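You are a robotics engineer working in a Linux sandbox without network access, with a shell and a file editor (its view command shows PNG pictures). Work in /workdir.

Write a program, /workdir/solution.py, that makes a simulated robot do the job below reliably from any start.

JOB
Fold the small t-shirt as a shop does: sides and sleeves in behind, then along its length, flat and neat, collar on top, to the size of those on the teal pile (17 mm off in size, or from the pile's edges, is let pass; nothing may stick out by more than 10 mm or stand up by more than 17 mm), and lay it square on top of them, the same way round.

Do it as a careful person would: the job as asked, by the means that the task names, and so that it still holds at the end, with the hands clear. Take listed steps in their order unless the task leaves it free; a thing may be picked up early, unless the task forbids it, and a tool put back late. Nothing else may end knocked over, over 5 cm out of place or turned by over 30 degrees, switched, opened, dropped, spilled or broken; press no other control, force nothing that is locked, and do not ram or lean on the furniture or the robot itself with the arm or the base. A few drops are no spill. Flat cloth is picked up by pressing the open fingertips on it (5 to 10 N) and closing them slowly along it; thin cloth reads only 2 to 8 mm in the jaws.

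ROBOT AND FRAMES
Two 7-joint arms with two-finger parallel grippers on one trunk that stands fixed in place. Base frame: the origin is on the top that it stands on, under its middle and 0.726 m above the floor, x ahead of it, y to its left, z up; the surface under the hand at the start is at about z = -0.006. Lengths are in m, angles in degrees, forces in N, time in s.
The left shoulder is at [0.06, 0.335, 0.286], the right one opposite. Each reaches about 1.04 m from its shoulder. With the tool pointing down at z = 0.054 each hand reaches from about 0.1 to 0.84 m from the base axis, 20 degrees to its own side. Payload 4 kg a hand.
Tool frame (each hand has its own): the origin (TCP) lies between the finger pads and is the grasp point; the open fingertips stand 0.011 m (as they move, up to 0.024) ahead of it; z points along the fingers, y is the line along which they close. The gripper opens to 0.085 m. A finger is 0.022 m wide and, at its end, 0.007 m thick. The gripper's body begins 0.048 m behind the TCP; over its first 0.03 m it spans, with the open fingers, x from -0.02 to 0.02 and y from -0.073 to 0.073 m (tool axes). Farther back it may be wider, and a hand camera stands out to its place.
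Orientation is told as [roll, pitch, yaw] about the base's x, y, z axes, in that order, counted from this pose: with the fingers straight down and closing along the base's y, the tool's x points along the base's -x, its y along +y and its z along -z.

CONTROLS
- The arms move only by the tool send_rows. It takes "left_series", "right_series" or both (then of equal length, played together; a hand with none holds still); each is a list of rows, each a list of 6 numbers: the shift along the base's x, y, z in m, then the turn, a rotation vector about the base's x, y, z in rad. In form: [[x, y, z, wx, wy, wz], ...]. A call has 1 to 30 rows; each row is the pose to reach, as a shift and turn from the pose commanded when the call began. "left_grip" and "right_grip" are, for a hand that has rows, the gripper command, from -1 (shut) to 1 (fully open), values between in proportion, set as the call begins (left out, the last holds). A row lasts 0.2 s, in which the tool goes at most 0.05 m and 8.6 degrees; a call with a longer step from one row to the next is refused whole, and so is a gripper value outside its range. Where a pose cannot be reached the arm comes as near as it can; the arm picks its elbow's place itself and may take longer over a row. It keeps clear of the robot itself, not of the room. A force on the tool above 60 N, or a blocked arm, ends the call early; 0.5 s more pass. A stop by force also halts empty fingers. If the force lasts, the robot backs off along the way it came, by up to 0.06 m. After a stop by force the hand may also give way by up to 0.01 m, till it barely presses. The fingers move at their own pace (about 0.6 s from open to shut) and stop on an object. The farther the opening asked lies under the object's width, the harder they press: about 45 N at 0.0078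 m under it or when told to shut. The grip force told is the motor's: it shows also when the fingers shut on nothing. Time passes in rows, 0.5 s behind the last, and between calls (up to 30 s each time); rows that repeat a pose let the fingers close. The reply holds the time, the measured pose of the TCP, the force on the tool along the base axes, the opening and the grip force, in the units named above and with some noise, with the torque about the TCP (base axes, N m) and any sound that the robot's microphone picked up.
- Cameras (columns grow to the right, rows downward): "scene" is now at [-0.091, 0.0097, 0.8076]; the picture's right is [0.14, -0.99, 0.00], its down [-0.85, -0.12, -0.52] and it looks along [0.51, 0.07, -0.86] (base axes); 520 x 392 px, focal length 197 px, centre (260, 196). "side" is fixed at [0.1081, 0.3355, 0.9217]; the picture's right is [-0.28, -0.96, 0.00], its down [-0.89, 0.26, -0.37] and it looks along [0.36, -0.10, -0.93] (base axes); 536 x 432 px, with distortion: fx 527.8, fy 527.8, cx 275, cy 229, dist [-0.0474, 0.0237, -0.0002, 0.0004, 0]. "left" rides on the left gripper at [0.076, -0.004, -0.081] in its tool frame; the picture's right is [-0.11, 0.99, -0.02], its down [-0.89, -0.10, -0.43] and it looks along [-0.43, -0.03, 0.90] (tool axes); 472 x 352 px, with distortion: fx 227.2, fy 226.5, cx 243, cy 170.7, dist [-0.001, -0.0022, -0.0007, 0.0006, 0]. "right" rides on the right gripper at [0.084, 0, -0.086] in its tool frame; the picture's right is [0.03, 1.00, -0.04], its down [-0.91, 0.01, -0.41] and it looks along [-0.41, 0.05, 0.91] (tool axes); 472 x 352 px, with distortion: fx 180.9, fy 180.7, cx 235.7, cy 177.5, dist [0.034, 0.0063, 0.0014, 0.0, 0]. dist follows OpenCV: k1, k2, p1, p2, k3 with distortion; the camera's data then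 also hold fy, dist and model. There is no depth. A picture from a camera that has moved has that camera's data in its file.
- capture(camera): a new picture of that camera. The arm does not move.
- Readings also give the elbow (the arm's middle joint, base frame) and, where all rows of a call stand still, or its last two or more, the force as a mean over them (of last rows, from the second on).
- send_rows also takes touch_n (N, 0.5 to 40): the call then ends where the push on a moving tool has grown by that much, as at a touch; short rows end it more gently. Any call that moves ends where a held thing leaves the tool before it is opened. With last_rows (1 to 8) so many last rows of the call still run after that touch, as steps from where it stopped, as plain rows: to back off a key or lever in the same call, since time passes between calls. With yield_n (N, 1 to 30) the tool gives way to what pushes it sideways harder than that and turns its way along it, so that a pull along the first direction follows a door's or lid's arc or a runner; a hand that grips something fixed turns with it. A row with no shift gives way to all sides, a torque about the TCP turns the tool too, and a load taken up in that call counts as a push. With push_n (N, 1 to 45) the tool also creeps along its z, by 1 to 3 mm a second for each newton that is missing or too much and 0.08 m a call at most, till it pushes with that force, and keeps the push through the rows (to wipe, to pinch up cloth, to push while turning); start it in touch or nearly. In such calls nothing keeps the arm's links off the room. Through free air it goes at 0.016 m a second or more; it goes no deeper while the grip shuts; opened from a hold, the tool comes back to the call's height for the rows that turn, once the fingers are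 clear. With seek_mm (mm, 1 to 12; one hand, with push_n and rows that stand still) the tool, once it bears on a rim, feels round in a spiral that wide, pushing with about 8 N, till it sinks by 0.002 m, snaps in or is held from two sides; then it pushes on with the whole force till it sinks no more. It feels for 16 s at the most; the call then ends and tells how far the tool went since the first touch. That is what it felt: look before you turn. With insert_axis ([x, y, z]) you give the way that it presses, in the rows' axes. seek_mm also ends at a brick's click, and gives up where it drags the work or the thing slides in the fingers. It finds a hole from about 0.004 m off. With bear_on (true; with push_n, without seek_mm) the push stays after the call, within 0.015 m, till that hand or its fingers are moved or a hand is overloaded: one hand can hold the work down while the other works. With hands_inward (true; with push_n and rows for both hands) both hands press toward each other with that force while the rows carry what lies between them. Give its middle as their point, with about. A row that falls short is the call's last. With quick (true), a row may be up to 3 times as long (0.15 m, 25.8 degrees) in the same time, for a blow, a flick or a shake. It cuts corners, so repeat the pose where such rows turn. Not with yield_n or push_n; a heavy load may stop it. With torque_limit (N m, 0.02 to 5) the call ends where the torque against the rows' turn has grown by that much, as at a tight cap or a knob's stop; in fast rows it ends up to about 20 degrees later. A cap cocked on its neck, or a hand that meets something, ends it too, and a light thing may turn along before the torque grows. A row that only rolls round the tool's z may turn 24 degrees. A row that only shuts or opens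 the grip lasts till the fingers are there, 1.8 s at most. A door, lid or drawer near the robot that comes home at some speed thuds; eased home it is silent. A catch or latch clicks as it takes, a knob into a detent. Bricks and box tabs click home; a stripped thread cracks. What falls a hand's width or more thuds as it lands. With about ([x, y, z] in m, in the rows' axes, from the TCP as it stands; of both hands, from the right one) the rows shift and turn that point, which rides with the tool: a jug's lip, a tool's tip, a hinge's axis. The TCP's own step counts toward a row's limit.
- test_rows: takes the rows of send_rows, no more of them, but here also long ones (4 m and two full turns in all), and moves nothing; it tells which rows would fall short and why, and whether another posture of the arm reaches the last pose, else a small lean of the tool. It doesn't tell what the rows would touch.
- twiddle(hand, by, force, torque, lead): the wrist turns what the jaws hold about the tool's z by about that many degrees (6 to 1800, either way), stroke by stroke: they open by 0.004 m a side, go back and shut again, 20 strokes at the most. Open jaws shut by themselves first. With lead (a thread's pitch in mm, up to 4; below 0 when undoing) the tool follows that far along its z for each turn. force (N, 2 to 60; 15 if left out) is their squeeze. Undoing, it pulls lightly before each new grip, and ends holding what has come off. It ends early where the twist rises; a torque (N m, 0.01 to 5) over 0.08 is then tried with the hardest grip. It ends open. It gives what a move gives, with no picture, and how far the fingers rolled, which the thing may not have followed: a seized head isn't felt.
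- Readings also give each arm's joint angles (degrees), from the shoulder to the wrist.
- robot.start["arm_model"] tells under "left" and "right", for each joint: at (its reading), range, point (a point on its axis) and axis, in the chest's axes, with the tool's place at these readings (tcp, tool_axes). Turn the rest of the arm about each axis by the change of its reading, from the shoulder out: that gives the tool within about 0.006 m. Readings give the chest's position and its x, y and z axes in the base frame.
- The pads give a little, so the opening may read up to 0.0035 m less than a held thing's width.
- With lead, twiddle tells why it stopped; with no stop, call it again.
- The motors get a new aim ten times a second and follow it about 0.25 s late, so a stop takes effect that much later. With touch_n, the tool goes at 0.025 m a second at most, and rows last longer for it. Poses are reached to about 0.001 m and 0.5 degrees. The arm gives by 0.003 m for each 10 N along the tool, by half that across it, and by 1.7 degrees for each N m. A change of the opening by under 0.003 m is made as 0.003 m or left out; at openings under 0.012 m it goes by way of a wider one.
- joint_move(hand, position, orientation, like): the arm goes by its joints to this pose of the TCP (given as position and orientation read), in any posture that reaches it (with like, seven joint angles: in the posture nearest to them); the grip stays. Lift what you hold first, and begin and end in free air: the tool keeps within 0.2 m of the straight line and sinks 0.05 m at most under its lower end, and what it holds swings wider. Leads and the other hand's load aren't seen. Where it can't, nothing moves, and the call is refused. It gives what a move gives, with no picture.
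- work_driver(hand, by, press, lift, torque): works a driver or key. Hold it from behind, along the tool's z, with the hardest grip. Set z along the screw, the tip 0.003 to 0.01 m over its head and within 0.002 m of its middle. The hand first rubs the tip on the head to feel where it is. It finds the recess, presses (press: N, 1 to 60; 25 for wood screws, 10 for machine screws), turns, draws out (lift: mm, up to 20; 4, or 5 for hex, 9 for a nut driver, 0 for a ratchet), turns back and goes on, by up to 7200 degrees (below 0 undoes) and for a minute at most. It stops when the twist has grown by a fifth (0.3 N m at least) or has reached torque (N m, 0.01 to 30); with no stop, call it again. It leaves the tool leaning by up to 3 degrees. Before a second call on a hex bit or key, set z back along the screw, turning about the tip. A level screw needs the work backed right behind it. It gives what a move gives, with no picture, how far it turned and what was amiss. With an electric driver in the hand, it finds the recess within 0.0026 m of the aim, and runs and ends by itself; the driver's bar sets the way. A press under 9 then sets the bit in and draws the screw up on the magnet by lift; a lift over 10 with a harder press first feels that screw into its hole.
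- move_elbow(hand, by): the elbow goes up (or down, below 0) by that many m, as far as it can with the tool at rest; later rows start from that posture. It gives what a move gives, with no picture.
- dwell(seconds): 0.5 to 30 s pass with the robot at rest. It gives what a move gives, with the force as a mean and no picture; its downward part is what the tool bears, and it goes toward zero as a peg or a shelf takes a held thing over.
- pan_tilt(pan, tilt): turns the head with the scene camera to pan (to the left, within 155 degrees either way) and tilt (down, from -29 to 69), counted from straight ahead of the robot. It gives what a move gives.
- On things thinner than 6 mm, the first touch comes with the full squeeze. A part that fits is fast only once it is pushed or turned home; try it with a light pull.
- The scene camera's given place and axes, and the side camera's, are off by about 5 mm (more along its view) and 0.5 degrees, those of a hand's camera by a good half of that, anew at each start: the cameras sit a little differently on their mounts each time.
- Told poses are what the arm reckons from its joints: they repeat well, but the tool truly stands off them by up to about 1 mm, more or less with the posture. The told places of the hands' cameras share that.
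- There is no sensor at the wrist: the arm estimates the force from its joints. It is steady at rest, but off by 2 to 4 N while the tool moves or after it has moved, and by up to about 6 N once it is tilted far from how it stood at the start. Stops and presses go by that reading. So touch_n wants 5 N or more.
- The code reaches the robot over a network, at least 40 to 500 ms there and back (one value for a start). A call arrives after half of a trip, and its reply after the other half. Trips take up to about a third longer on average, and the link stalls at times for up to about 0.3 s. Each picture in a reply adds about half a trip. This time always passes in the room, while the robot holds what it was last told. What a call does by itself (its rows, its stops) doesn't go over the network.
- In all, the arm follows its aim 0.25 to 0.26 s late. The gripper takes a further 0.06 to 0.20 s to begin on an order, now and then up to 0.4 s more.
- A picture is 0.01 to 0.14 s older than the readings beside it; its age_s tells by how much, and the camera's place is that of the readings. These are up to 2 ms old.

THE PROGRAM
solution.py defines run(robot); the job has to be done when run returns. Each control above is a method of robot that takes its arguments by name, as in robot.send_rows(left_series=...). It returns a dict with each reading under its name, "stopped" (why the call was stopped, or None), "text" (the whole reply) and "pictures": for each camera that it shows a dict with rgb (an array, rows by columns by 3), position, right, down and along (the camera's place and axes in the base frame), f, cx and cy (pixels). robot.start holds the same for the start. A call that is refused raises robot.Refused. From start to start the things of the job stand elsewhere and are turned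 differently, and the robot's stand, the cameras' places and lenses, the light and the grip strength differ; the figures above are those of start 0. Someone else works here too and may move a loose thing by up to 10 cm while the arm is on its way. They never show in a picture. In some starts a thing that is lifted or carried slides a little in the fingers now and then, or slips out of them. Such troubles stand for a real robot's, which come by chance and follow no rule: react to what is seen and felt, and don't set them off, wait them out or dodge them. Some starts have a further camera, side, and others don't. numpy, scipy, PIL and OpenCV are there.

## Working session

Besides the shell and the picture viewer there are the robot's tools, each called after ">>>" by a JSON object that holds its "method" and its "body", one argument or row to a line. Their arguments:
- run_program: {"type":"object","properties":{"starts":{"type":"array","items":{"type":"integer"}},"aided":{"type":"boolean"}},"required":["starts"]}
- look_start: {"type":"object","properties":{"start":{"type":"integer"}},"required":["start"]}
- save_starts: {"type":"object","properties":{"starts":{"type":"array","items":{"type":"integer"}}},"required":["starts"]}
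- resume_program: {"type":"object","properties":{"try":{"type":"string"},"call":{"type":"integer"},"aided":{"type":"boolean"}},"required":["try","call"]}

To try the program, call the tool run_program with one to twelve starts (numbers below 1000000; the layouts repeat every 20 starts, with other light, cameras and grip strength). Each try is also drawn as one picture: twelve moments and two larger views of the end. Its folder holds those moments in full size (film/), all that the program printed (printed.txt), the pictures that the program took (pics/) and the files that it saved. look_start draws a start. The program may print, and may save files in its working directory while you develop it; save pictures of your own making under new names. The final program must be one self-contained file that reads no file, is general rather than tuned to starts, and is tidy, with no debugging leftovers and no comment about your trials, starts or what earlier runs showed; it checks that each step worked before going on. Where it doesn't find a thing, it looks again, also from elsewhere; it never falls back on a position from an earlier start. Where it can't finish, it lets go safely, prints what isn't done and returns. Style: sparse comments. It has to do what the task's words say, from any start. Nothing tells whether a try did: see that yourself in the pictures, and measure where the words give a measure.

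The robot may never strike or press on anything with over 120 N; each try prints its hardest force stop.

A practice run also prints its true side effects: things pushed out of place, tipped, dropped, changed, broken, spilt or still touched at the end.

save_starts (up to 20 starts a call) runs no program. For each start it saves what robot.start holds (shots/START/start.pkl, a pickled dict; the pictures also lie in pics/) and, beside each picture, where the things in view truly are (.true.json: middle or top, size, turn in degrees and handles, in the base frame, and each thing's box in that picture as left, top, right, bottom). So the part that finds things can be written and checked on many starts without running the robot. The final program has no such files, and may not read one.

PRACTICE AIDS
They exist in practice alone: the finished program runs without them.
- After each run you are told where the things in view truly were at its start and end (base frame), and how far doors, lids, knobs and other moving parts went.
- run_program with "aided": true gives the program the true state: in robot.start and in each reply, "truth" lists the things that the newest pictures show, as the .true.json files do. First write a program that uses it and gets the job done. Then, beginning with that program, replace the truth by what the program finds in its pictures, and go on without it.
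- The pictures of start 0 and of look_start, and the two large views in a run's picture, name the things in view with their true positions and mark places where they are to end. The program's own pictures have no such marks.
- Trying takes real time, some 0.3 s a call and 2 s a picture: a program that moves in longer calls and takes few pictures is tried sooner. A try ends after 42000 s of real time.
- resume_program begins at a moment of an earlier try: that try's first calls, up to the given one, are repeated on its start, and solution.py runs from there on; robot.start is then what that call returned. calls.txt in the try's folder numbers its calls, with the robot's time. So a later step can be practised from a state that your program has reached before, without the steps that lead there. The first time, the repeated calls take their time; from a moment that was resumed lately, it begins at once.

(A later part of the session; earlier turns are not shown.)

View /workdir/b.png

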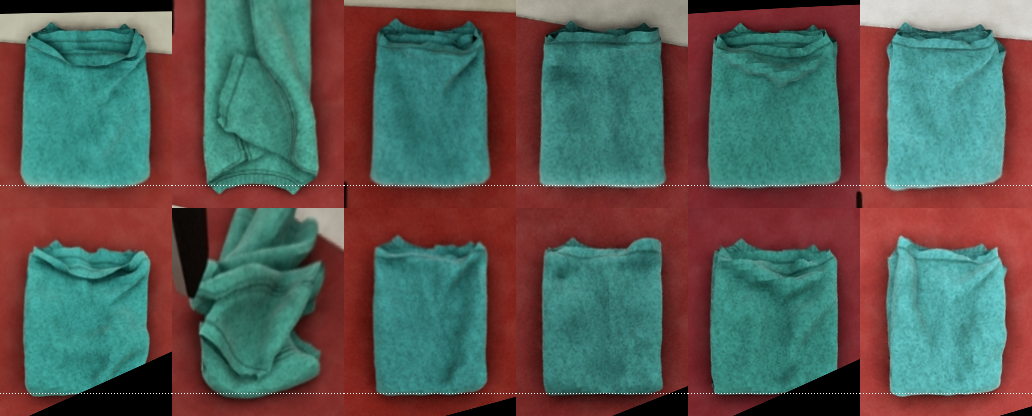

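```bash
cd /workdir && cat src/a_geom.py src/b_vision.py
```

```text
"""Folds the small t-shirt and lays it on the pile.

The shirt lies face down. Both hands fold its sides in and bring the hem up to the collar. The right
hand turns it about on the mat; both lift it by the fold and lay it face up on the pile.
"""
import cv2
import numpy as np
from scipy.optimize import least_squares
from scipy.spatial import cKDTree
from scipy.spatial.transform import Rotation as Rot

UP = np.array([0.0, 0.0, 1.0])
TOOL_DOWN = np.diag([-1.0, 1.0, -1.0])
OTHER = {'left': 'right', 'right': 'left'}
SIDE = {'left': 1, 'right': -1}
OPEN = 0.085
TIP = 0.024               # TCP to the ends of the nearly shut fingers
HAND = 0.3335             # wrist to fingertips
REACH = (0.265, 0.705)    # usable distance from shoulder to wrist
FLAT = 0.007              # height of the flat shirt's outline
FOLDED = 0.014            # height of the folded shirt's outline


class GiveUp(Exception):
    """The job cannot go on."""


class Unseen(GiveUp):
    """A picture does not show what is looked for."""


class Slipped(GiveUp):
    """Cloth has left the fingers."""


def unit(v):
    v = np.asarray(v, float)
    return v / np.linalg.norm(v)


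def turn(axis, degrees):
    return Rot.from_rotvec(unit(axis) * np.radians(degrees)).as_matrix()


def bearing(v):
    return np.degrees(np.arctan2(v[1], v[0]))


def fractions(n):
    return np.arange(1, n + 1) / n


def tool_axes(x, tilt=0.0, toward=None):
    """Fingers down with the tool's x as given, then tilted about it to point toward a side."""
    x = unit(x)
    z = unit(x * x[2] - UP)
    if tilt:
        z = turn(x, tilt * np.sign(np.cross(x, z) @ toward)) @ z
    return np.stack([x, np.cross(z, x), z], 1)


def pointing(z, edge):
    """Fingers pointing along z and closing across an edge that runs toward the camera's side."""
    z = unit(z)
    y = unit(np.cross(z, edge))
    return np.stack([np.cross(y, z), y, z], 1)


class Frame:
    """Level axes on a shirt: u runs toward the collar, v to the left of that."""

    def __init__(self, origin, u):
        self.origin = np.array(origin, float)
        self.u = unit([u[0], u[1], 0.0])
        self.v = np.cross(UP, self.u)

    def at(self, u, v, z=0.0):
        return self.origin + u * self.u + v * self.v + z * UP

    def of(self, points):
        return (points - self.origin) @ self.u, (points - self.origin) @ self.v

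    def level(self, z):
        return Frame([*self.origin[:2], z], self.u)


def square(n):
    return np.ones((n, n), np.uint8)


class View:
    """A picture with its camera's place, corrected by a shift and a turn in the camera's axes."""
    FINE = 3

    def __init__(self, picture, correction=np.zeros(6)):
        self.picture = picture
        self.rgb = cv2.GaussianBlur(np.asarray(picture['rgb'], np.float32), (0, 0), 0.8)
        self.focal = np.array([picture['f'], picture.get('fy') or picture['f']], float)
        self.centre = np.array([picture['cx'], picture['cy']], float)
        self.dist = np.array(picture.get('dist', np.zeros(5)), float)
        self.correct(correction)
        dark = cv2.morphologyEx((self.rgb.max(2) < 42).astype(np.uint8), cv2.MORPH_OPEN, square(5))
        dark[[0, -1]] = dark[:, [0, -1]] = 1
        self.blocked = cv2.dilate(dark, square(11)) > 0
        self.borders = self.cloth_borders()

    def correct(self, correction):
        axes = np.array([self.picture[k] for k in ('right', 'down', 'along')], float).T
        self.place = np.array(self.picture['position'], float) + axes @ correction[:3]
        self.axes = axes @ Rot.from_rotvec(correction[3:]).as_matrix()

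    def pixels(self, points):
        d = (np.asarray(points) - self.place) @ self.axes
        x, y = (d[..., k] / np.maximum(d[..., 2], 1e-3) for k in (0, 1))
        k1, k2, p1, p2, k3 = self.dist
        r2 = np.minimum(x * x + y * y, 4.0)
        gain = 1 + k1 * r2 + k2 * r2 ** 2 + k3 * r2 ** 3
        bent = [x * gain + 2 * p1 * x * y + p2 * (r2 + 2 * x * x), y * gain + p1 * (r2 + 2 * y * y) + 2 * p2 * x * y]
        return np.stack(bent, -1) * self.focal + self.centre

    def points(self, pixels, z):
        """Where the rays through these pixels meet the level z."""
        bent = (np.reshape(pixels, (-1, 1, 2)) - self.centre) / self.focal
        rays = np.c_[cv2.undistortPoints(bent, np.eye(3), self.dist)[:, 0], np.ones(len(bent))] @ self.axes.T
        return self.place + rays * ((z - self.place[2]) / np.minimum(rays[:, 2:], -0.05))

    def sample(self, image, pixels):
        column, row = np.clip(np.round(pixels), 0, np.array(image.shape[1::-1]) - 1).astype(int).T
        return image[row, column]

    def sees(self, points):
        return ~self.sample(self.blocked, self.pixels(points))

    def cloth_borders(self):
        """The borders of all teal patches, each set halfway between the colours on its two sides."""
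        n = self.FINE
        r, g, b = cv2.split(cv2.resize(self.rgb, None, fx=n, fy=n))
        teal = ((np.minimum(g, 1.2 * b) - r) / (g + r + 20) > 0.15).astype(np.uint8)
        teal = cv2.morphologyEx(teal, cv2.MORPH_OPEN, square(3 * n))
        tint = (g + b) / 2 - r
        halfway = (cv2.dilate(tint, square(7 * n)) + cv2.erode(tint, square(7 * n))) / 2
        mask = cv2.erode(teal, square(5 * n)) | (cv2.dilate(teal, square(5 * n)) & (tint > halfway))
        mask = cv2.morphologyEx(mask, cv2.MORPH_OPEN, square(n))
        found = cv2.findContours(mask, cv2.RETR_EXTERNAL, cv2.CHAIN_APPROX_NONE)[0]
        return [(c[:, 0] + 0.5) / n - 0.5 for c in found if cv2.contourArea(c) > 100 * n * n]

    def patches(self, z):
        return [Patch(self, border, z) for border in self.borders]

    def patch_at(self, point, within=0.12):
        """The sizeable patch that covers this point or comes nearest to it, if any."""
        found = [p for p in self.patches(point[2]) if p.area > 0.008 and p.depth(point) > -within]
        return max(found, key=lambda p: p.depth(point), default=None)


class Patch:
    """A teal patch of a view, laid on a level. Its edge leaves out what the fingers or the frame cut."""

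    def __init__(self, view, border, z):
        self.view, self.border, self.z = view, border, z
        self.free = ~view.sample(view.blocked, border)
        self.outline = view.points(border, z)
        self.edge = self.outline[self.free]
        self.polygon = self.outline[:, :2].astype(np.float32)
        m = cv2.moments(self.polygon)
        self.area = m['m00']
        self.middle = np.array([m['m10'] / max(self.area, 1e-9), m['m01'] / max(self.area, 1e-9), z])

    def depth(self, point):
        return cv2.pointPolygonTest(self.polygon, (float(point[0]), float(point[1])), True)

    def print_place(self):
        """The middle of the yellow print, if it shows."""
        r, g, b = cv2.split(self.view.rgb)
        inside = cv2.fillPoly(np.zeros(r.shape, np.uint8), [np.round(self.border).astype(np.int32)], 1)
        rows, columns = np.nonzero((inside > 0) & (np.minimum(r, g) > 1.5 * b + 20))
        if len(rows) < 0.01 * inside.sum():
            return None
        return self.view.points(np.c_[columns, rows], self.z).mean(0)


def calibrate(patches, z):
    """The correction of the hand camera that makes several views of one flat outline agree."""
    def misfit(x):
        correction = x * [0.003, 0.003, 0.005, 0.005, 0.005, 0.005]
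        for p in patches:
            p.view.correct(correction)
        outlines = [p.view.points(p.border, z) for p in patches]
        gaps = []
        for p, a in zip(patches, outlines):
            tree = cKDTree(a)
            normals = np.cross(np.roll(a, 9, 0) - np.roll(a, -9, 0), UP)
            normals /= np.linalg.norm(normals, axis=1, keepdims=True) + 1e-9
            for q, b in zip(patches, outlines):
                if q is not p:
                    if (p, q) not in pairs:
                        distance, near = tree.query(b)
                        keep = np.flatnonzero(q.free & p.free[near] & (distance < limit))[::8]
                        pairs[p, q] = near[keep], keep
                    near, keep = pairs[p, q]
                    gaps.append(((b[keep] - a[near]) * normals[near]).sum(1))
        return np.r_[np.concatenate(gaps) / 0.005, x]

    x = np.zeros(6)
    for limit in (0.025, 0.012, 0.005, 0.003):
        pairs = {}
        x = least_squares(misfit, x).x
    misfit(x)
    return x * [0.003, 0.003, 0.005, 0.005, 0.005, 0.005]


def mirror_axis(edge, middle):
    """The level direction about which an outline is most nearly symmetric."""
    tree = cKDTree(edge)

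    def misfit(angle):
        frame = Frame(middle, turn(UP, angle)[:, 0])
        v = frame.of(edge[::10])[1]
        return np.minimum(tree.query(edge[::10] - 2 * v[:, None] * frame.v)[0], 0.04).mean()

    return turn(UP, min(range(0, 180, 2), key=misfit))[:, 0]


def straight(x, y):
    """Slope and offset of the line that most of the points follow."""
    if len(x) < 10 or np.ptp(x) < 0.02:
        raise Unseen('an edge is hidden')
    line = np.array([0.0, np.median(y)])
    for scale in (0.02, 0.008, 0.003, 0.002):
        line = np.polyfit(x, y, 1, w=1 / (1 + ((y - np.polyval(line, x)) / scale) ** 2))
    return line


def squared_up(frame, edge, near, far):
    """The frame moved to the middle of the straight end, along the sides as they run from near to far."""
    for _ in range(3):
        u, v = frame.of(edge)
        band = (u > near) & (u < far)
        left, right = (straight(u[band & (s * v > 0)], v[band & (s * v > 0)]) for s in (1, -1))
        slope, offset = (left + right) / 2
        width = np.polyval(left - right, (near + far) / 2)
        end = (u < (near + far) / 2) & (abs(v - offset) < 0.38 * width)
        start = np.polyval(straight(v[end], u[end]), offset)
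        frame = Frame(frame.at(start, offset + slope * start), frame.u + slope * frame.v)
    return frame, width


def flat_frame(patch):
    """The frame of a spread shirt, from the middle of its hem."""
    frame = Frame(patch.middle, mirror_axis(patch.edge, patch.middle))
    u, v = frame.of(patch.edge)
    if u[abs(v).argmax()] < 0:
        frame, u = Frame(patch.middle, -frame.u), -u
    return squared_up(Frame(frame.at(u.min(), 0), frame.u), patch.edge, 0.07 * np.ptp(u), 0.48 * np.ptp(u))[0]


def folded_frame(patch):
    """Frame (from the middle of the fold), width and length of a folded shirt."""
    def raggedness(direction):
        u, v = Frame(patch.middle, direction).of(patch.edge)
        end = (u > 0) & (abs(v) < 0.4 * np.ptp(v))
        return np.abs(u[end] - np.polyval(straight(v[end], u[end]), v[end])).mean()

    angle = cv2.minAreaRect(patch.polygon)[2]
    ends = [turn(UP, angle + 90 * k)[:, 0] for k in range(4)]
    emblem = patch.print_place()
    below = np.zeros(3) if emblem is None else patch.middle - emblem
    frame = Frame(patch.middle, max(ends, key=lambda d: raggedness(d) + 0.1 * below @ d))
    u = frame.of(patch.edge)[0]
    frame, width = squared_up(Frame(frame.at(u.min(), 0), frame.u), patch.edge, 0.12 * np.ptp(u), 0.8 * np.ptp(u))
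    return frame, width, frame.of(patch.edge)[0].max()


def top_height(first, second, middle):
    """The level at which two views of a patterned top agree."""
    grid = np.arange(-0.06, 0.06, 0.002)
    pixels = first.pixels(np.array([middle + [x, y, 0] for x in grid for y in grid]))
    pixels = pixels[~first.sample(first.blocked, pixels)]
    colours = first.sample(first.rgb, pixels).sum(1)

    def likeness(z):
        there = second.pixels(first.points(pixels, z))
        seen = ~second.sample(second.blocked, there)
        return np.corrcoef(colours[seen], second.sample(second.rgb, there[seen]).sum(1))[0, 1] if seen.sum() > 300 else -1

    score, z = max((likeness(z), z) for z in np.arange(-0.005, 0.12, 0.001))
    if score < 0.5:
        raise Unseen('the top of the pile is hidden')
    return z


def follow(view, frame, u, v, z):
    """Fits known outline points to a new view: the moved frame, and how far off they then lie."""
    edges = [p.edge for p in view.patches(frame.origin[2] + z)]
    if not edges:
        raise Unseen('no cloth is in view')
    tree = cKDTree(np.vstack(edges))
    step = max(1, len(u) // 150)

    def moved(x):
        return Frame(frame.at(x[0], x[1]), turn(UP, 250 * x[2]) @ frame.u)

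    def gaps(x):
        points = moved(x).at(u[::step, None], v[::step, None], z)
        return np.where(view.sees(points), np.minimum(tree.query(points)[0], 0.03), np.nan)

    def misfit(x):
        return np.nan_to_num(gaps(x), nan=0.012).mean()

    shifts = np.arange(-0.12, 0.121, 0.02)
    x = min(([a, b, c] for a in shifts for b in shifts for c in shifts[2:-2:2]), key=misfit)
    seen = np.isfinite(gaps(x))
    if seen.mean() < 0.3:
        raise Unseen('too little of the outline shows')
    fit = least_squares(lambda y: np.nan_to_num(gaps(y)[seen], nan=0.002), x, loss='soft_l1', f_scale=0.002)
    return moved(fit.x), np.median(fit.fun)
```

```bash
cd /workdir && cat src/c_arms.py
```

```text
class Arms:
    """Moves the fingertips. A pose is a pair: their place and the tool's axes."""

    def __init__(self, robot):
        self.robot = robot
        self.now = robot.start
        self.shut = set()
        chest = np.array(self.now['chest position'], float)
        self.shoulder = {h: chest + self.now['arm_model'][h]['point'][1] for h in SIDE}

    def pose(self, hand):
        axes = Rot.from_euler('xyz', self.now[hand + '_orientation'], degrees=True).as_matrix() @ TOOL_DOWN
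        return np.array(self.now[hand + '_position'], float) + TIP * axes[:, 2], axes

    def holds(self, hand):
        return hand in self.shut and self.now[hand + '_grip_width'] > 0.0007

    def reachable(self, hand, wrist):
        """The nearest place that the wrist can take."""
        out = wrist - self.shoulder[hand]
        wrist = self.shoulder[hand] + unit(out) * np.clip(np.linalg.norm(out), *REACH)
        out = (wrist - self.shoulder[OTHER[hand]]) * [1, 1, 0]
        return wrist + unit(out) * max(0.21 - np.linalg.norm(out), 0)

    def leaned(self, hand, tip, axes):
        """The pose with the tool leaning as far as the arm needs to get there."""
        for _ in range(12):
            wrist = self.reachable(hand, tip - HAND * axes[:, 2])
            axes = Rot.from_rotvec(np.cross(axes[:, 2], unit(tip - wrist))).as_matrix() @ axes
        return tip, axes

    def abreast(self, stations, half, leans):
        """Paths for two hands on one edge. A station is their middle, the way they face and the fingers' wished tilt that way."""
        lean, tilt = np.meshgrid(np.radians(np.arange(10, 75, 0.5)), np.radians(np.arange(-30, 80, 0.5)))
        parts = np.stack([np.sin(lean), np.cos(lean) * np.sin(tilt), np.cos(lean) * np.cos(tilt)], -1)
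        paths = {h: [] for h in SIDE}
        for middle, facing, wish in stations:
            edge, wish = np.cross(facing, UP), np.radians(wish)
            for hand, side in SIDE.items():
                tip = middle - side * half * edge
                fingers = parts @ np.array([side * edge, facing, -UP])
                wrists = tip - HAND * fingers
                span, radius = (np.linalg.norm((wrists - self.shoulder[hand])[..., :n], axis=-1) for n in (3, 2))
                room = np.linalg.norm(np.maximum((wrists - self.shoulder[OTHER[hand]]) * [1, side, 0], 0), axis=-1)
                lack = np.maximum.reduce([span - REACH[1], REACH[0] + 0.01 - radius, 0.215 - room, 0 * span])
                best = np.unravel_index((1000 * lack + 3 * (lean - np.radians(leans[hand])) ** 2 + (tilt - wish) ** 2).argmin(), lean.shape)
                paths[hand].append((tip, pointing(fingers[best], edge)))
                wish = max(wish, (wish + tilt[best]) / 2)
        return paths

    def send(self, rows, grips=None, **options):
        for hand, series in rows.items():
            options[hand + '_series'] = [[float(x) for x in row] for row in series]
        for hand, width in (grips or {}).items():
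            options[hand + '_grip'] = float(np.clip(2 * width / OPEN - 1, -1, 1))
            (self.shut.discard if width else self.shut.add)(hand)
        self.now = self.robot.send_rows(**options)
        return self.now['stopped']

    def grip(self, widths):
        self.send({h: [np.zeros(6)] for h in widths}, widths)

    def trace(self, paths, grips=None):
        """Takes the hands through equally many poses, in step."""
        held = [h for h in paths if self.holds(h) and h not in (grips or {})]
        poses = {h: [self.pose(h)] for h in paths}
        for goals in zip(*paths.values()):
            legs = []
            for hand, goal in zip(paths, goals):
                (tip, axes), (start, start_axes) = self.leaned(hand, *goal), poses[hand][-1]
                legs.append((hand, start, start_axes, tip - start, Rot.from_matrix(axes @ start_axes.T).as_rotvec()))
            n = int(max(max(np.linalg.norm(leg[3]) / 0.046, np.linalg.norm(leg[4]) / 0.146) for leg in legs)) + 1
            for hand, start, axes, shift, twist in legs:
                poses[hand] += [(start + shift * t, Rot.from_rotvec(twist * t).as_matrix() @ axes) for t in fractions(n)]
        for first in range(1, len(poses[hand]), 30):
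            rows = {}
            for hand in paths:
                start, start_axes = self.pose(hand)
                rows[hand] = [np.r_[tip - start - TIP * (axes - start_axes)[:, 2], Rot.from_matrix(axes @ start_axes.T).as_rotvec()]
                              for tip, axes in poses[hand][first:first + 30]]
            stopped = self.send(rows, grips)
            if not all(self.holds(h) for h in held):
                raise Slipped('the cloth slipped out of the fingers')
            if stopped:
                raise GiveUp('a move was stopped: %s' % stopped)

    def heading(self, hand, tip, axes):
        """The tool's yaw, counted so that the last joint stays off its stops, and that joint's turn."""
        q = Rot.from_matrix(axes @ TOOL_DOWN.T).as_quat()
        arm = bearing(tip - HAND * axes[:, 2] - self.shoulder[hand])
        bias = 30 * SIDE[hand]
        wound = (np.degrees(2 * np.arctan2(q[2], q[3])) - arm - bias) % 360 - 180 + bias
        return arm + wound + 180, wound

    def travel(self, goals, grips=None, pace=1.0):
        """Goes straight to the poses, turning the way that the wrist allows."""
        legs, n = {}, 1
        for hand, goal in goals.items():
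            ends = self.pose(hand), self.leaned(hand, *goal)
            (yaw0, wound), (yaw1, _) = (self.heading(hand, *end) for end in ends)
            joint = -SIDE[hand] * self.now[hand + '_joint angles'][6]
            yaw0 += 360 * round((joint - wound) / 360)
            a, b = legs[hand] = [np.r_[tip, np.radians(yaw), Rot.from_matrix(axes @ (turn(UP, yaw) @ TOOL_DOWN).T).as_rotvec()]
                                 for (tip, axes), yaw in zip(ends, (yaw0, yaw1))]
            n = max(n, int(max(np.linalg.norm((b - a)[:3]) / 0.045, np.linalg.norm((b - a)[3:]) / 0.135) / pace) + 1)
        times = fractions(n) if pace == 1 else (1 - np.cos(np.pi * fractions(n))) / 2
        self.trace({hand: [(x[:3], Rot.from_rotvec(x[4:]).as_matrix() @ turn(UP, np.degrees(x[3])) @ TOOL_DOWN)
                           for x in a + (b - a) * times[:, None]] for hand, (a, b) in legs.items()}, grips)

    def settle(self, hand, tip, axes):
        """Goes to a pose by the joints, with the elbow up and a little outward."""
        side, out = SIDE[hand], tip - HAND * axes[:, 2] - self.shoulder[hand]
        span, upper, lower = np.linalg.norm(out), 0.421, 0.314
        slope, raised, elbow = np.degrees(np.arccos(np.clip([out[2] / span, (upper ** 2 + span ** 2 - lower ** 2) / (2 * upper * span),
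                                                             (span ** 2 - upper ** 2 - lower ** 2) / (2 * upper * lower)], -1, 1)))
        like = [-side * bearing(out) - 14, slope - raised, -22, elbow, 10, 180 - slope + raised - elbow, -side * self.heading(hand, tip, axes)[1]]
        try:
            self.now = self.robot.joint_move(hand=hand, position=(tip - TIP * axes[:, 2]).tolist(), like=[float(q) for q in like],
                                             orientation=Rot.from_matrix(axes @ TOOL_DOWN.T).as_euler('xyz', degrees=True).tolist())
        except self.robot.Refused:
            self.now = self.robot.move_elbow(hand=hand, by=0.1)

    def spread_elbows(self):
        """Swings back an elbow that has drifted, or a wrist that has flipped."""
        for hand in SIDE:
            joints = self.now[hand + '_joint angles']
            if not -50 < joints[2] < 0 or joints[5] < 0:
                self.settle(hand, *self.pose(hand))

    def feel_height(self, hand, point, x):
        self.travel({hand: (np.r_[point[:2], 0.022], tool_axes(x))}, {hand: 0.02})
        for _ in range(5):
            before = self.pose(hand)[0][2]
            stopped = self.send({hand: [[0, 0, -min(0.045 * t, before + 0.025), 0, 0, 0] for t in fractions(30)]}, touch_n=6.0)
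            height = self.pose(hand)[0][2]
            if stopped and before - height < 0.0007:
                self.lift([hand], 0.04)
                return height
        raise GiveUp('the mat was not felt')

    def lift(self, hands, by):
        self.trace({h: [(self.pose(h)[0] + by * UP, self.pose(h)[1])] for h in hands})

    def let_go(self, ways, width, wipe):
        """Opens a little and strokes the pinched edge out flat before rising."""
        self.grip({h: width for h in ways})
        self.trace({h: [(self.pose(h)[0] + way * wipe * t + z * UP, self.pose(h)[1])
                        for t, z in ((0.3, 0), (0.65, 0.002), (1, 0.008), (1, 0.04), (1, 0.08))] for h, way in ways.items()})

    def carry(self, paths, turn_back_before):
        """Traces the paths with cloth in hand. After an early slip, lays it back and returns False."""
        try:
            self.trace(paths)
        except Slipped:
            gaps = sum(np.linalg.norm([tip - self.pose(h)[0] for tip, _ in path], axis=1) for h, path in paths.items())
            k = int(gaps.argmin())
            early = k < turn_back_before * len(gaps)
            self.shut.clear()
            self.trace({h: path[k::-1] if early else path[k:] for h, path in paths.items()})
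            return not early
        return True


class Pinch:
    """A grasp across an edge: one finger holds the cloth down while the other sweeps the edge up to it."""

    def __init__(self, arms, hand, point, outward, x, inside, outside=0.010, tilt=12, thick=0.002):
        self.point, self.outward, self.x = point, outward, x
        self.inside, self.tilt, self.thick = inside, tilt, thick
        self.opening = inside + outside
        self.axes = arms.leaned(hand, point, tool_axes(x, tilt, -outward))[1]

    def pose(self, opening, z):
        slant = -self.axes[:, 2] @ self.outward
        corner = abs(self.axes[2, 1]) * (opening / 2 + 0.007) + abs(self.axes[2, 0]) * 0.011
        cloth = max(0, self.thick - max(slant, 0) * (opening + 0.007)) / 2
        across = opening / 2 * np.sqrt(1 - slant ** 2) - self.inside
        return self.point + self.outward * across + UP * (z + corner + cloth), self.axes
```

```bash
cd /workdir && cat src/d_job.py; cat src/z_dev.py; cat src/variants.py; cat build.sh
```

```text
FOLD_INSIDE = 0.032
TOW_INSIDE = 0.036
LAY_OVER = 0.005
LAY_END = 0.018
LAY_TILT = 30
HANG_TILT = 30
HEM_SHORT = 0.032
SHOULDER_HALF = 0.003
HEM_HALF = -0.012
HEM_YAW = 20
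HEM_INSIDE = 0.026
CORNER_INSIDE = 0.028
SLEEVE_INSIDE = 0.024
CORNER = 0.025
SPREAD = 0.0
LEANS = {'left': 17, 'right': 12}


class Job:
    def __init__(self, robot):
        self.robot = robot
        self.arms = Arms(robot)
        self.correction = np.zeros(6)
        self.mat = 0.0
        self.left_to_do = ['find the shirt and the pile', 'fold the right side in', 'fold the left side in',
                           'fold the shirt along its length', 'turn it about', 'lay it on the pile']
        tip, axes = self.arms.pose('right')
        camera = robot.start['pictures']['right']
        self.lens = axes.T @ (np.array(camera['position']) - tip)
        self.squint = np.degrees(np.arccos(axes[:, 2] @ camera['along']))

    def work(self):
        for step in (self.explore, lambda: self.fold_side(-1), lambda: self.fold_side(1), self.fold_length, self.turn_about, self.stack):
            step()
            self.left_to_do.pop(0)

    # Looking

    def snap(self, camera='right'):
        return View(self.robot.capture(camera=camera)['pictures'][camera], self.correction * (camera == 'right'))

    def look(self, tip, x, clear_of=None):
        """A picture from the right hand, with the left one drawn aside if asked."""
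        goals = {'right': (tip, tool_axes(x))}
        if clear_of is not None:
            goals['left'] = np.array([0.42, max(clear_of[1] + 0.34, 0.22), 0.24]), tool_axes(turn(UP, 50)[:, 0])
        self.arms.travel(goals, {h: OPEN for h in goals})
        return self.snap()

    def look_down(self, point, height, x, clear_of=None):
        """A picture with the lens straight above the point and the fingers out of its way."""
        x = x + np.tan(np.radians(self.squint - 11)) * UP
        return self.look(point + height * UP - tool_axes(x) @ self.lens, x, clear_of)

    def outlooks(self):
        yield [View(p) for p in self.robot.start['pictures'].values()]
        for y in (-0.3, 0.0, -0.55):
            yield [self.look(np.array([0.45, y, 0.3]), np.array([1.0, 0, 0]), clear_of=np.array([0.4, 0.15, 0])), self.snap('scene')]
        for pan in (-35, 35):
            self.robot.pan_tilt(pan=pan, tilt=55)
            yield [self.snap('scene')]

    def search(self, name, z, fits):
        for views in self.outlooks():
            found = [p for view in views for p in view.patches(z)
                     if 0.15 < p.middle[0] < 0.75 and abs(p.middle[1]) < 0.8 and fits(p)]
            if found:
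                return max(found, key=lambda p: p.area * p.free.mean()).middle
        raise GiveUp('%s was not found' % name)

    def find_shirt(self, middle):
        """The flat shirt's frame, from the middle of its hem, and its patch."""
        frame = Frame(middle - [0.23, 0, 0], [1, 0, 0])
        for attempt in range(5):
            stand = frame.level(self.mat).at(0.33, -0.02, 0.26 + 0.01 * attempt)
            patch = self.look(stand, frame.u, clear_of=stand).patch_at(frame.level(self.mat).at(0.23, 0, FLAT))
            if patch is None:
                continue
            try:
                frame = flat_frame(patch).level(self.mat)
            except Unseen:
                frame = Frame(patch.middle - 0.23 * frame.u, frame.u)
                continue
            if patch.free.mean() > 0.8:
                return frame, patch
        raise GiveUp('the shirt could not be made out')

    def find_pile(self, middle, x, top=None):
        """The top shirt's frame, width and length."""
        for attempt in range(4):
            height = 0.28 + 0.03 * attempt
            other = self.look_down(middle - 0.09 * np.array([0, np.sign(middle[1]), 0]), height, x) if top is None else None
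            view = self.look_down(middle, height, x)
            found = [p for p in view.patches(middle[2]) if 0.012 < p.area < 0.08 and p.print_place() is not None]
            if not found:
                continue
            patch = max(found, key=lambda p: p.depth(middle))
            off, middle = np.linalg.norm(patch.middle - middle), patch.middle
            if off > 0.035 or patch.free.mean() < 0.85:
                continue
            try:
                z = top_height(view, other, middle) if top is None else top
                frame, width, length = folded_frame(Patch(view, patch.border, z - 0.005))
            except Unseen:
                continue
            return frame.level(z), width, length
        raise GiveUp('the pile could not be made out')

    def explore(self):
        middle = self.search('the shirt', FLAT, lambda p: 0.06 < p.area < 0.3 and p.print_place() is None)
        pile = self.search('the pile', 0.03, lambda p: 0.012 < p.area < 0.09 and p.print_place() is not None)
        shirt, patch = self.find_shirt(middle)
        if abs(bearing(shirt.u)) > 45:
            raise GiveUp('the shirt is turned too far for the arms')
        views = [patch.view, self.look(shirt.at(0.25, -0.13, 0.26), -shirt.v)]
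        self.mat = self.arms.feel_height('right', shirt.at(0.14, -0.2), shirt.u)
        views.append(self.look(shirt.at(0.25, -0.08, 0.15), shirt.v))
        patches = [view.patch_at(shirt.level(self.mat).at(0.23, 0, FLAT)) for view in views]
        if None in patches:
            raise Unseen('the shirt is out of view')
        self.correction = calibrate(patches, self.mat + FLAT)
        main, *others = [Patch(p.view, p.border, p.z) for p in patches]
        self.shirt = flat_frame(main).level(self.mat)
        self.flat = self.shirt.of(np.vstack([main.edge] + [p.edge[~main.view.sees(p.edge)] for p in others]))
        self.collar = self.flat[0].max()
        self.pile, self.width, self.length = self.find_pile(pile, np.array([0, 1.0, 0]))

    def survey(self, v, known):
        """Looks at the whole shirt, and follows it by the part of its first outline that is known to be left."""
        for attempt in range(4):
            stand = self.shirt.at(0.33, v, 0.26 + 0.015 * attempt)
            view = self.look(stand, self.shirt.u, clear_of=stand)
            try:
                frame, gap = follow(view, self.shirt, self.flat[0][known], self.flat[1][known], FLAT)
            except Unseen:
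                continue
            moved = np.linalg.norm(frame.origin - self.shirt.origin)
            if gap < 0.005:
                self.shirt, self.patch = frame, view.patch_at(frame.at(0.2, 0, FLAT))
                if moved < 0.03:
                    recalled = frame.at(self.flat[0][known, None], self.flat[1][known, None], FLAT)
                    return np.vstack([self.patch.edge, recalled[~view.sees(recalled)]])
        raise GiveUp('the shirt no longer lies as it should')

    def unmoved(self, patch):
        """Whether the right hand sees the patch's edge where it was."""
        view = self.snap()
        points = patch.edge[np.linalg.norm(patch.edge - view.place, axis=1) < 0.28]
        points = points[view.sees(points)]
        if len(points) < 60:
            return True
        edges = [p.outline for p in view.patches(patch.z)]
        return bool(edges) and np.percentile(cKDTree(np.vstack(edges)).query(points)[0], 75) < 0.021

    # Handling

    def pinch(self, pinches):
        """Takes hold with every hand given, or with none."""
        arms = self.arms
        arms.travel({h: p.pose(p.opening, 0.05) for h, p in pinches.items()}, {h: p.opening for h, p in pinches.items()})
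        if 'right' in pinches and not self.unmoved(self.patch):
            return False
        arms.trace({h: [p.pose(p.opening, z) for z in (0.03, 0.015, 0.007, 0.003, 0, -0.0015)] for h, p in pinches.items()})
        openings = {h: np.linspace(p.opening, 0.004, 4) for h, p in pinches.items()}
        for k in range(3):
            arms.send({h: [np.r_[p.pose(openings[h][k + 1], 0)[0] - p.pose(openings[h][k], 0)[0], 0, 0, 0]] for h, p in pinches.items()},
                      {h: max(openings[h][k + 1], 0.0125) if k < 2 else 0 for h in pinches})
        if all(arms.holds(h) for h in pinches):
            return True
        arms.let_go({h: p.outward for h, p in pinches.items()}, 0.02, 0.03)
        return False

    def fold_side(self, side):
        """Takes the hem's corner and the sleeve's tip and turns them over onto the back."""
        arms = self.arms
        hem_hand, sleeve_hand = ('left', 'right') if side < 0 else ('right', 'left')
        crease = {hem_hand: self.width / 2 + HEM_HALF, sleeve_hand: self.width / 2 + SHOULDER_HALF}
        for attempt in range(3):
            edge = self.survey(0.015 * side, (self.flat[1] > -0.06) | (side < 0))
            arms.spread_elbows()
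            shirt = self.shirt
            u, v = shirt.of(edge)
            v = side * v
            low = (u > 0.01) & (u < 0.12) & (v > 0.05)
            tip = np.argmax(v + 0.3 * u)
            spots = {hem_hand: (0.02, np.polyval(straight(u[low], v[low]), 0.02) + 0.002), sleeve_hand: (u[tip] + 0.003, v[tip] - 0.007)}
            pinches = {h: Pinch(arms, h, shirt.at(a, side * b), side * shirt.v, shirt.u * (1 if h == sleeve_hand else -1),
                                (CORNER_INSIDE if h == hem_hand else SLEEVE_INSIDE) + 0.003 * attempt) for h, (a, b) in spots.items()}
            if self.pinch(pinches):
                break
        else:
            raise GiveUp('the side could not be picked up')

        def arc(hand, t):
            pinch, (along, edge) = pinches[hand], spots[hand]
            start = edge - pinch.inside
            end = 2 * crease[hand] - edge + pinch.inside + (-0.005 if hand == hem_hand else 0.008)
            radius = (start - end) / 2
            place = shirt.at(along, side * (end + radius * (1 + np.cos(np.pi * t))),
                             0.8 * (radius + 0.003) * np.sin(np.pi * t) + (0.012 if hand == hem_hand else 0.018) * t)
            return place, tool_axes(pinch.x, (pinch.tilt + (4 if hand == hem_hand else 15)) * t - pinch.tilt, pinch.outward)

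        arms.trace({h: [arc(h, t) for t in fractions(12)] for h in pinches})
        arms.let_go({h: -p.outward for h, p in pinches.items()}, 0.02, 0.035)

    def fold_length(self):
        """Takes both corners of the hem and lays them on the shoulders."""
        arms = self.arms
        for attempt in range(3):
            edge = self.survey(0.0, abs(self.flat[1]) < 0.075)
            arms.spread_elbows()
            shirt = self.shirt
            strip, width = squared_up(shirt, edge, 0.01, 0.1)
            pinches = {}
            for hand, side in SIDE.items():
                skew = turn(UP, -side * HEM_YAW)
                pinches[hand] = Pinch(arms, hand, strip.at(0.002, side * (width / 2 - 0.022)), -skew @ shirt.u,
                                      side * skew @ shirt.v - 0.05 * UP, HEM_INSIDE + 0.003 * attempt, tilt=10, thick=0.004)
            if self.pinch(pinches):
                break
        else:
            raise GiveUp('the hem could not be picked up')
        u, v = shirt.of(edge)
        chest = v[abs(u - 0.85 * self.collar) < 0.02]
        middle = (np.median(chest[chest > 0]) + np.median(chest[chest < 0])) / 2

        def arc(hand, t):
            side, start = SIDE[hand], arms.pose(hand)[0]
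            end = shirt.at(self.collar - HEM_SHORT, middle + strip.of(start)[1], 0.02)
            place = start + (end - start) * (1 - np.cos(np.pi * t)) / 2 + 0.135 * np.sin(np.pi * t) ** 1.3 * UP
            return place, tool_axes(side * turn(UP, -side * HEM_YAW * (1 - 1.5 * t)) @ shirt.v - 0.05 * UP, 30 * t - 10, -shirt.u)

        arms.trace({h: [arc(h, t) for t in fractions(20)] for h in pinches})
        arms.let_go({h: shirt.u for h in pinches}, 0.024, 0.03)

    def find_bundle(self, middle):
        for attempt in range(4):
            view = self.look(middle + 0.02 * self.shirt.u + (0.17 + 0.03 * attempt) * UP, self.shirt.u, clear_of=middle)
            patch = view.patch_at(middle)
            if patch is None:
                continue
            middle = patch.middle
            if patch.free.mean() > 0.85:
                self.patch = patch
                frame, width, length = folded_frame(patch)
                self.bundle = frame.level(self.mat), width, length
                return self.bundle
        raise GiveUp('the folded shirt could not be made out')

    def turn_about(self):
        """Tows the folded shirt round on the mat until its fold points away from the robot."""
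        arms = self.arms
        bundle, width, length = self.find_bundle(self.shirt.at(0.73 * self.collar, 0, FOLDED))
        for attempt in range(4):
            angle = -bearing(-bundle.u) % 360 + 8
            pinch = Pinch(arms, 'right', bundle.origin, -bundle.u, -bundle.v, TOW_INSIDE, outside=0.014, thick=0.008)
            if self.pinch({'right': pinch}):
                tip, axes = arms.pose('right')
                hub = np.r_[0.42, np.clip(self.shirt.at(0.2, 0)[1], -0.1, 0.1), self.mat + 0.012]
                start = hub - 0.11 * bundle.u
                path = [(tip + (start - tip) * t, axes) for t in fractions(6)]
                path += [(hub + turn(UP, a) @ (start - hub), turn(UP, a) @ axes) for a in angle * fractions(24)]
                try:
                    arms.trace({'right': path})
                except Slipped:
                    pass
                arms.let_go({'right': -np.cross(UP, arms.pose('right')[1][:, 0])}, 0.03, 0.03)
                bundle, width, length = self.find_bundle(hub)
            else:
                bundle, width, length = self.find_bundle(self.patch.middle)
            if abs(bearing(-bundle.u)) < 40:
                return
        raise GiveUp('the folded shirt could not be turned')

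    def stack(self):
        """Lifts the shirt by the corners of its fold until it hangs, and lays it on the pile collar first."""
        arms = self.arms
        pile = self.pile = self.find_pile(self.pile.at(self.length / 2, 0), np.array([0, -1.0, 0]), self.pile.origin[2])[0]
        last = arms.abreast([(pile.at(0.05, 0, 0.04), pile.u, LAY_TILT)], 0.06, LEANS)['left'][0][1]
        leans = dict(LEANS, left=np.clip(np.degrees(np.arcsin(-last[:, 2] @ pile.v)), LEANS['left'], 24))
        for attempt in range(3):
            bundle, width, length = self.find_bundle(self.patch.middle) if attempt else self.bundle
            pinches = {h: Pinch(arms, h, bundle.at(0, -side * (width / 2 - CORNER)), -bundle.u, turn(bundle.u, side * leans[h]) @ bundle.v,
                                FOLD_INSIDE, outside=0.014, tilt=10, thick=0.008) for h, side in SIDE.items()}
            arms.travel({h: p.pose(p.opening, 0.2) for h, p in pinches.items() if h == 'right'})
            arms.spread_elbows()
            if not self.pinch(pinches):
                continue
            left, right = (arms.pose(h)[0] for h in SIDE)
            half, hang = np.linalg.norm(left - right) / 2 + SPREAD, length - FOLD_INSIDE + 0.005
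            lift = [((left + right) / 2 + bundle.u * 0.5 * hang * t ** 1.5 + (hang + 0.075) * t * UP, -bundle.u, 25 * t - 10)
                    for t in np.sin(np.pi / 2 * fractions(12))]
            if arms.carry(arms.abreast(lift, half, leans), 1.0):
                break
            arms.let_go({h: -bundle.u for h in SIDE}, 0.03, 0.03)
        else:
            raise GiveUp('the folded shirt could not be picked up')
        collar = (self.length + length) / 2 + 0.003
        over = collar + LAY_OVER
        while np.linalg.norm(pile.at(over + 0.01, half, hang) - arms.shoulder['left']) > REACH[1] + HAND - 0.004:
            over -= 0.002
        start, end, swing = lift[-1][0], pile.at(over + 0.01, 0, hang + 0.045), bearing(pile.u) - bearing(-bundle.u)
        arms.trace(arms.abreast([(start + (end - start) * t, turn(UP, swing * t) @ -bundle.u, 15 + (HANG_TILT - 15) * t)
                          for t in (1 - np.cos(np.pi * fractions(22))) / 2], half, leans))
        self.snap('scene')
        way = [end, pile.at(over, 0, hang - 0.003), pile.at(collar - hang - 0.006, 0, LAY_END)]
        tips = [a + (b - a) * t for a, b, n in zip(way, way[1:], (5, 20)) for t in fractions(n)]
        arms.trace(arms.abreast([(tip, pile.u, HANG_TILT + (LAY_TILT - HANG_TILT) * t) for tip, t in zip(tips, fractions(len(tips)))], half, leans))
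        self.snap('scene')
        arms.let_go({h: -pile.u for h in SIDE}, 0.032, 0.022)
        arms.travel({'left': (np.array([0.42, 0.22, 0.24]), tool_axes(turn(UP, -60)[:, 0]))})
        self.look_down(pile.at(self.length / 2, 0), 0.3, np.array([0, -1.0, 0]))


def run(robot):
    job = Job(robot)
    try:
        job.work()
    except (GiveUp, robot.Refused) as trouble:
        print('Not done: %s (%s).' % ('; '.join(job.left_to_do), trouble))


# ---- dev harness ----
import os, re, pickle, traceback, sys
def say(*a):
    with open('log.txt', 'a') as f: print(*a, file=f)
class Spy:
    def __init__(s, r): s.r = r; s.start = r.start; s.Refused = r.Refused; s.n = 0; s.job = None
    def __getattr__(s, name):
        def f(**k):
            r = getattr(s.r, name)(**k); s.n += 1; s.last = r
            tag = '/'.join(x.name for x in traceback.extract_stack()[:-1] if x.filename == Job.work.__code__.co_filename and x.name not in ('run', 'work', '<lambda>', 'send', 'snap', 'plain_run', 'f'))
            if name == 'capture':
                pickle.dump((r['pictures'][k['camera']], s.job.correction, r.get('truth'), tag), open(f'c{s.n:03d}.pkl', 'wb'))
                t = [o for o in r.get('truth') or [] if o['name'] == 'small t-shirt']
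                say(f"[{s.n}] SNAP {k['camera']} {tag}", *([t[0]['centre'], t[0]['top_z']] if t else []))
                return r
            odd = [l for l in r['text'].split('\n') if not l.startswith(('left_', 'right_', 'chest', 'head', 'clock', 'left joints', 'right joints', 'pictures'))]
            if odd and 'touch_n' not in k: say('NOTE', s.n, tag, odd)
            for h in SIDE:
                if h + '_series' in k or k.get('hand') == h:
                    say(f"[{s.n}] t={r['clock']:.1f} {tag} {h[0]} p={r[h+'_position']} o={r[h+'_orientation']} F={r[h+'_contact_force']} w={r[h+'_grip_width']} g={r[h+'_grasp_force']} q={np.round(r[h+'_joint angles']).astype(int).tolist()} {(r['stopped'] or '')[:30]}")
            return r
        return f
def run(robot):
    s = int(re.search(r'start(\d+)', os.getcwd()).group(1)); var = VARIANTS.get(s, {}); globals().update(var); say('VAR', var)
    spy = Spy(robot); job = spy.job = Job(spy); pickle.dump(robot.start, open('start.pk', 'wb'))
    if 'HOOK' in var: globals()[var['HOOK']](job, spy)
    try:
        job.work()
        x = job.arms.pose('right')[1][:, 0]; x = unit(x * [1, 1, 0])
        for d in ([0.06, 0, 0], [0, 0.06, 0]): job.look_down(job.pile.at(job.length / 2, 0) + d, 0.27, x)
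    except Exception as e:
        say(traceback.format_exc()); print('FAILED', job.left_to_do[:1], repr(e)[:100])
    def plain(v): return ('F', v.origin, v.u) if isinstance(v, Frame) else tuple(map(plain, v)) if isinstance(v, tuple) else v
    pickle.dump({k: plain(v) for k, v in vars(job).items() if k in ('correction', 'mat', 'pile', 'width', 'length', 'shirt', 'collar', 'bundle')}, open('job.pk', 'wb'))
VARIANTS = {
 3: dict(), 9: dict(HEM_HALF=-0.02), 4: dict(HEM_HALF=-0.02), 10: dict(), 13: dict(), 18: dict(HEM_HALF=-0.02),
}
cd /workdir; cat src/a_geom.py src/b_vision.py src/c_arms.py src/d_job.py > solution.py
[ "$1" = final ] || cat src/z_dev.py src/variants.py >> solution.py
python3 -m pyflakes solution.py 2>/dev/null; true
```

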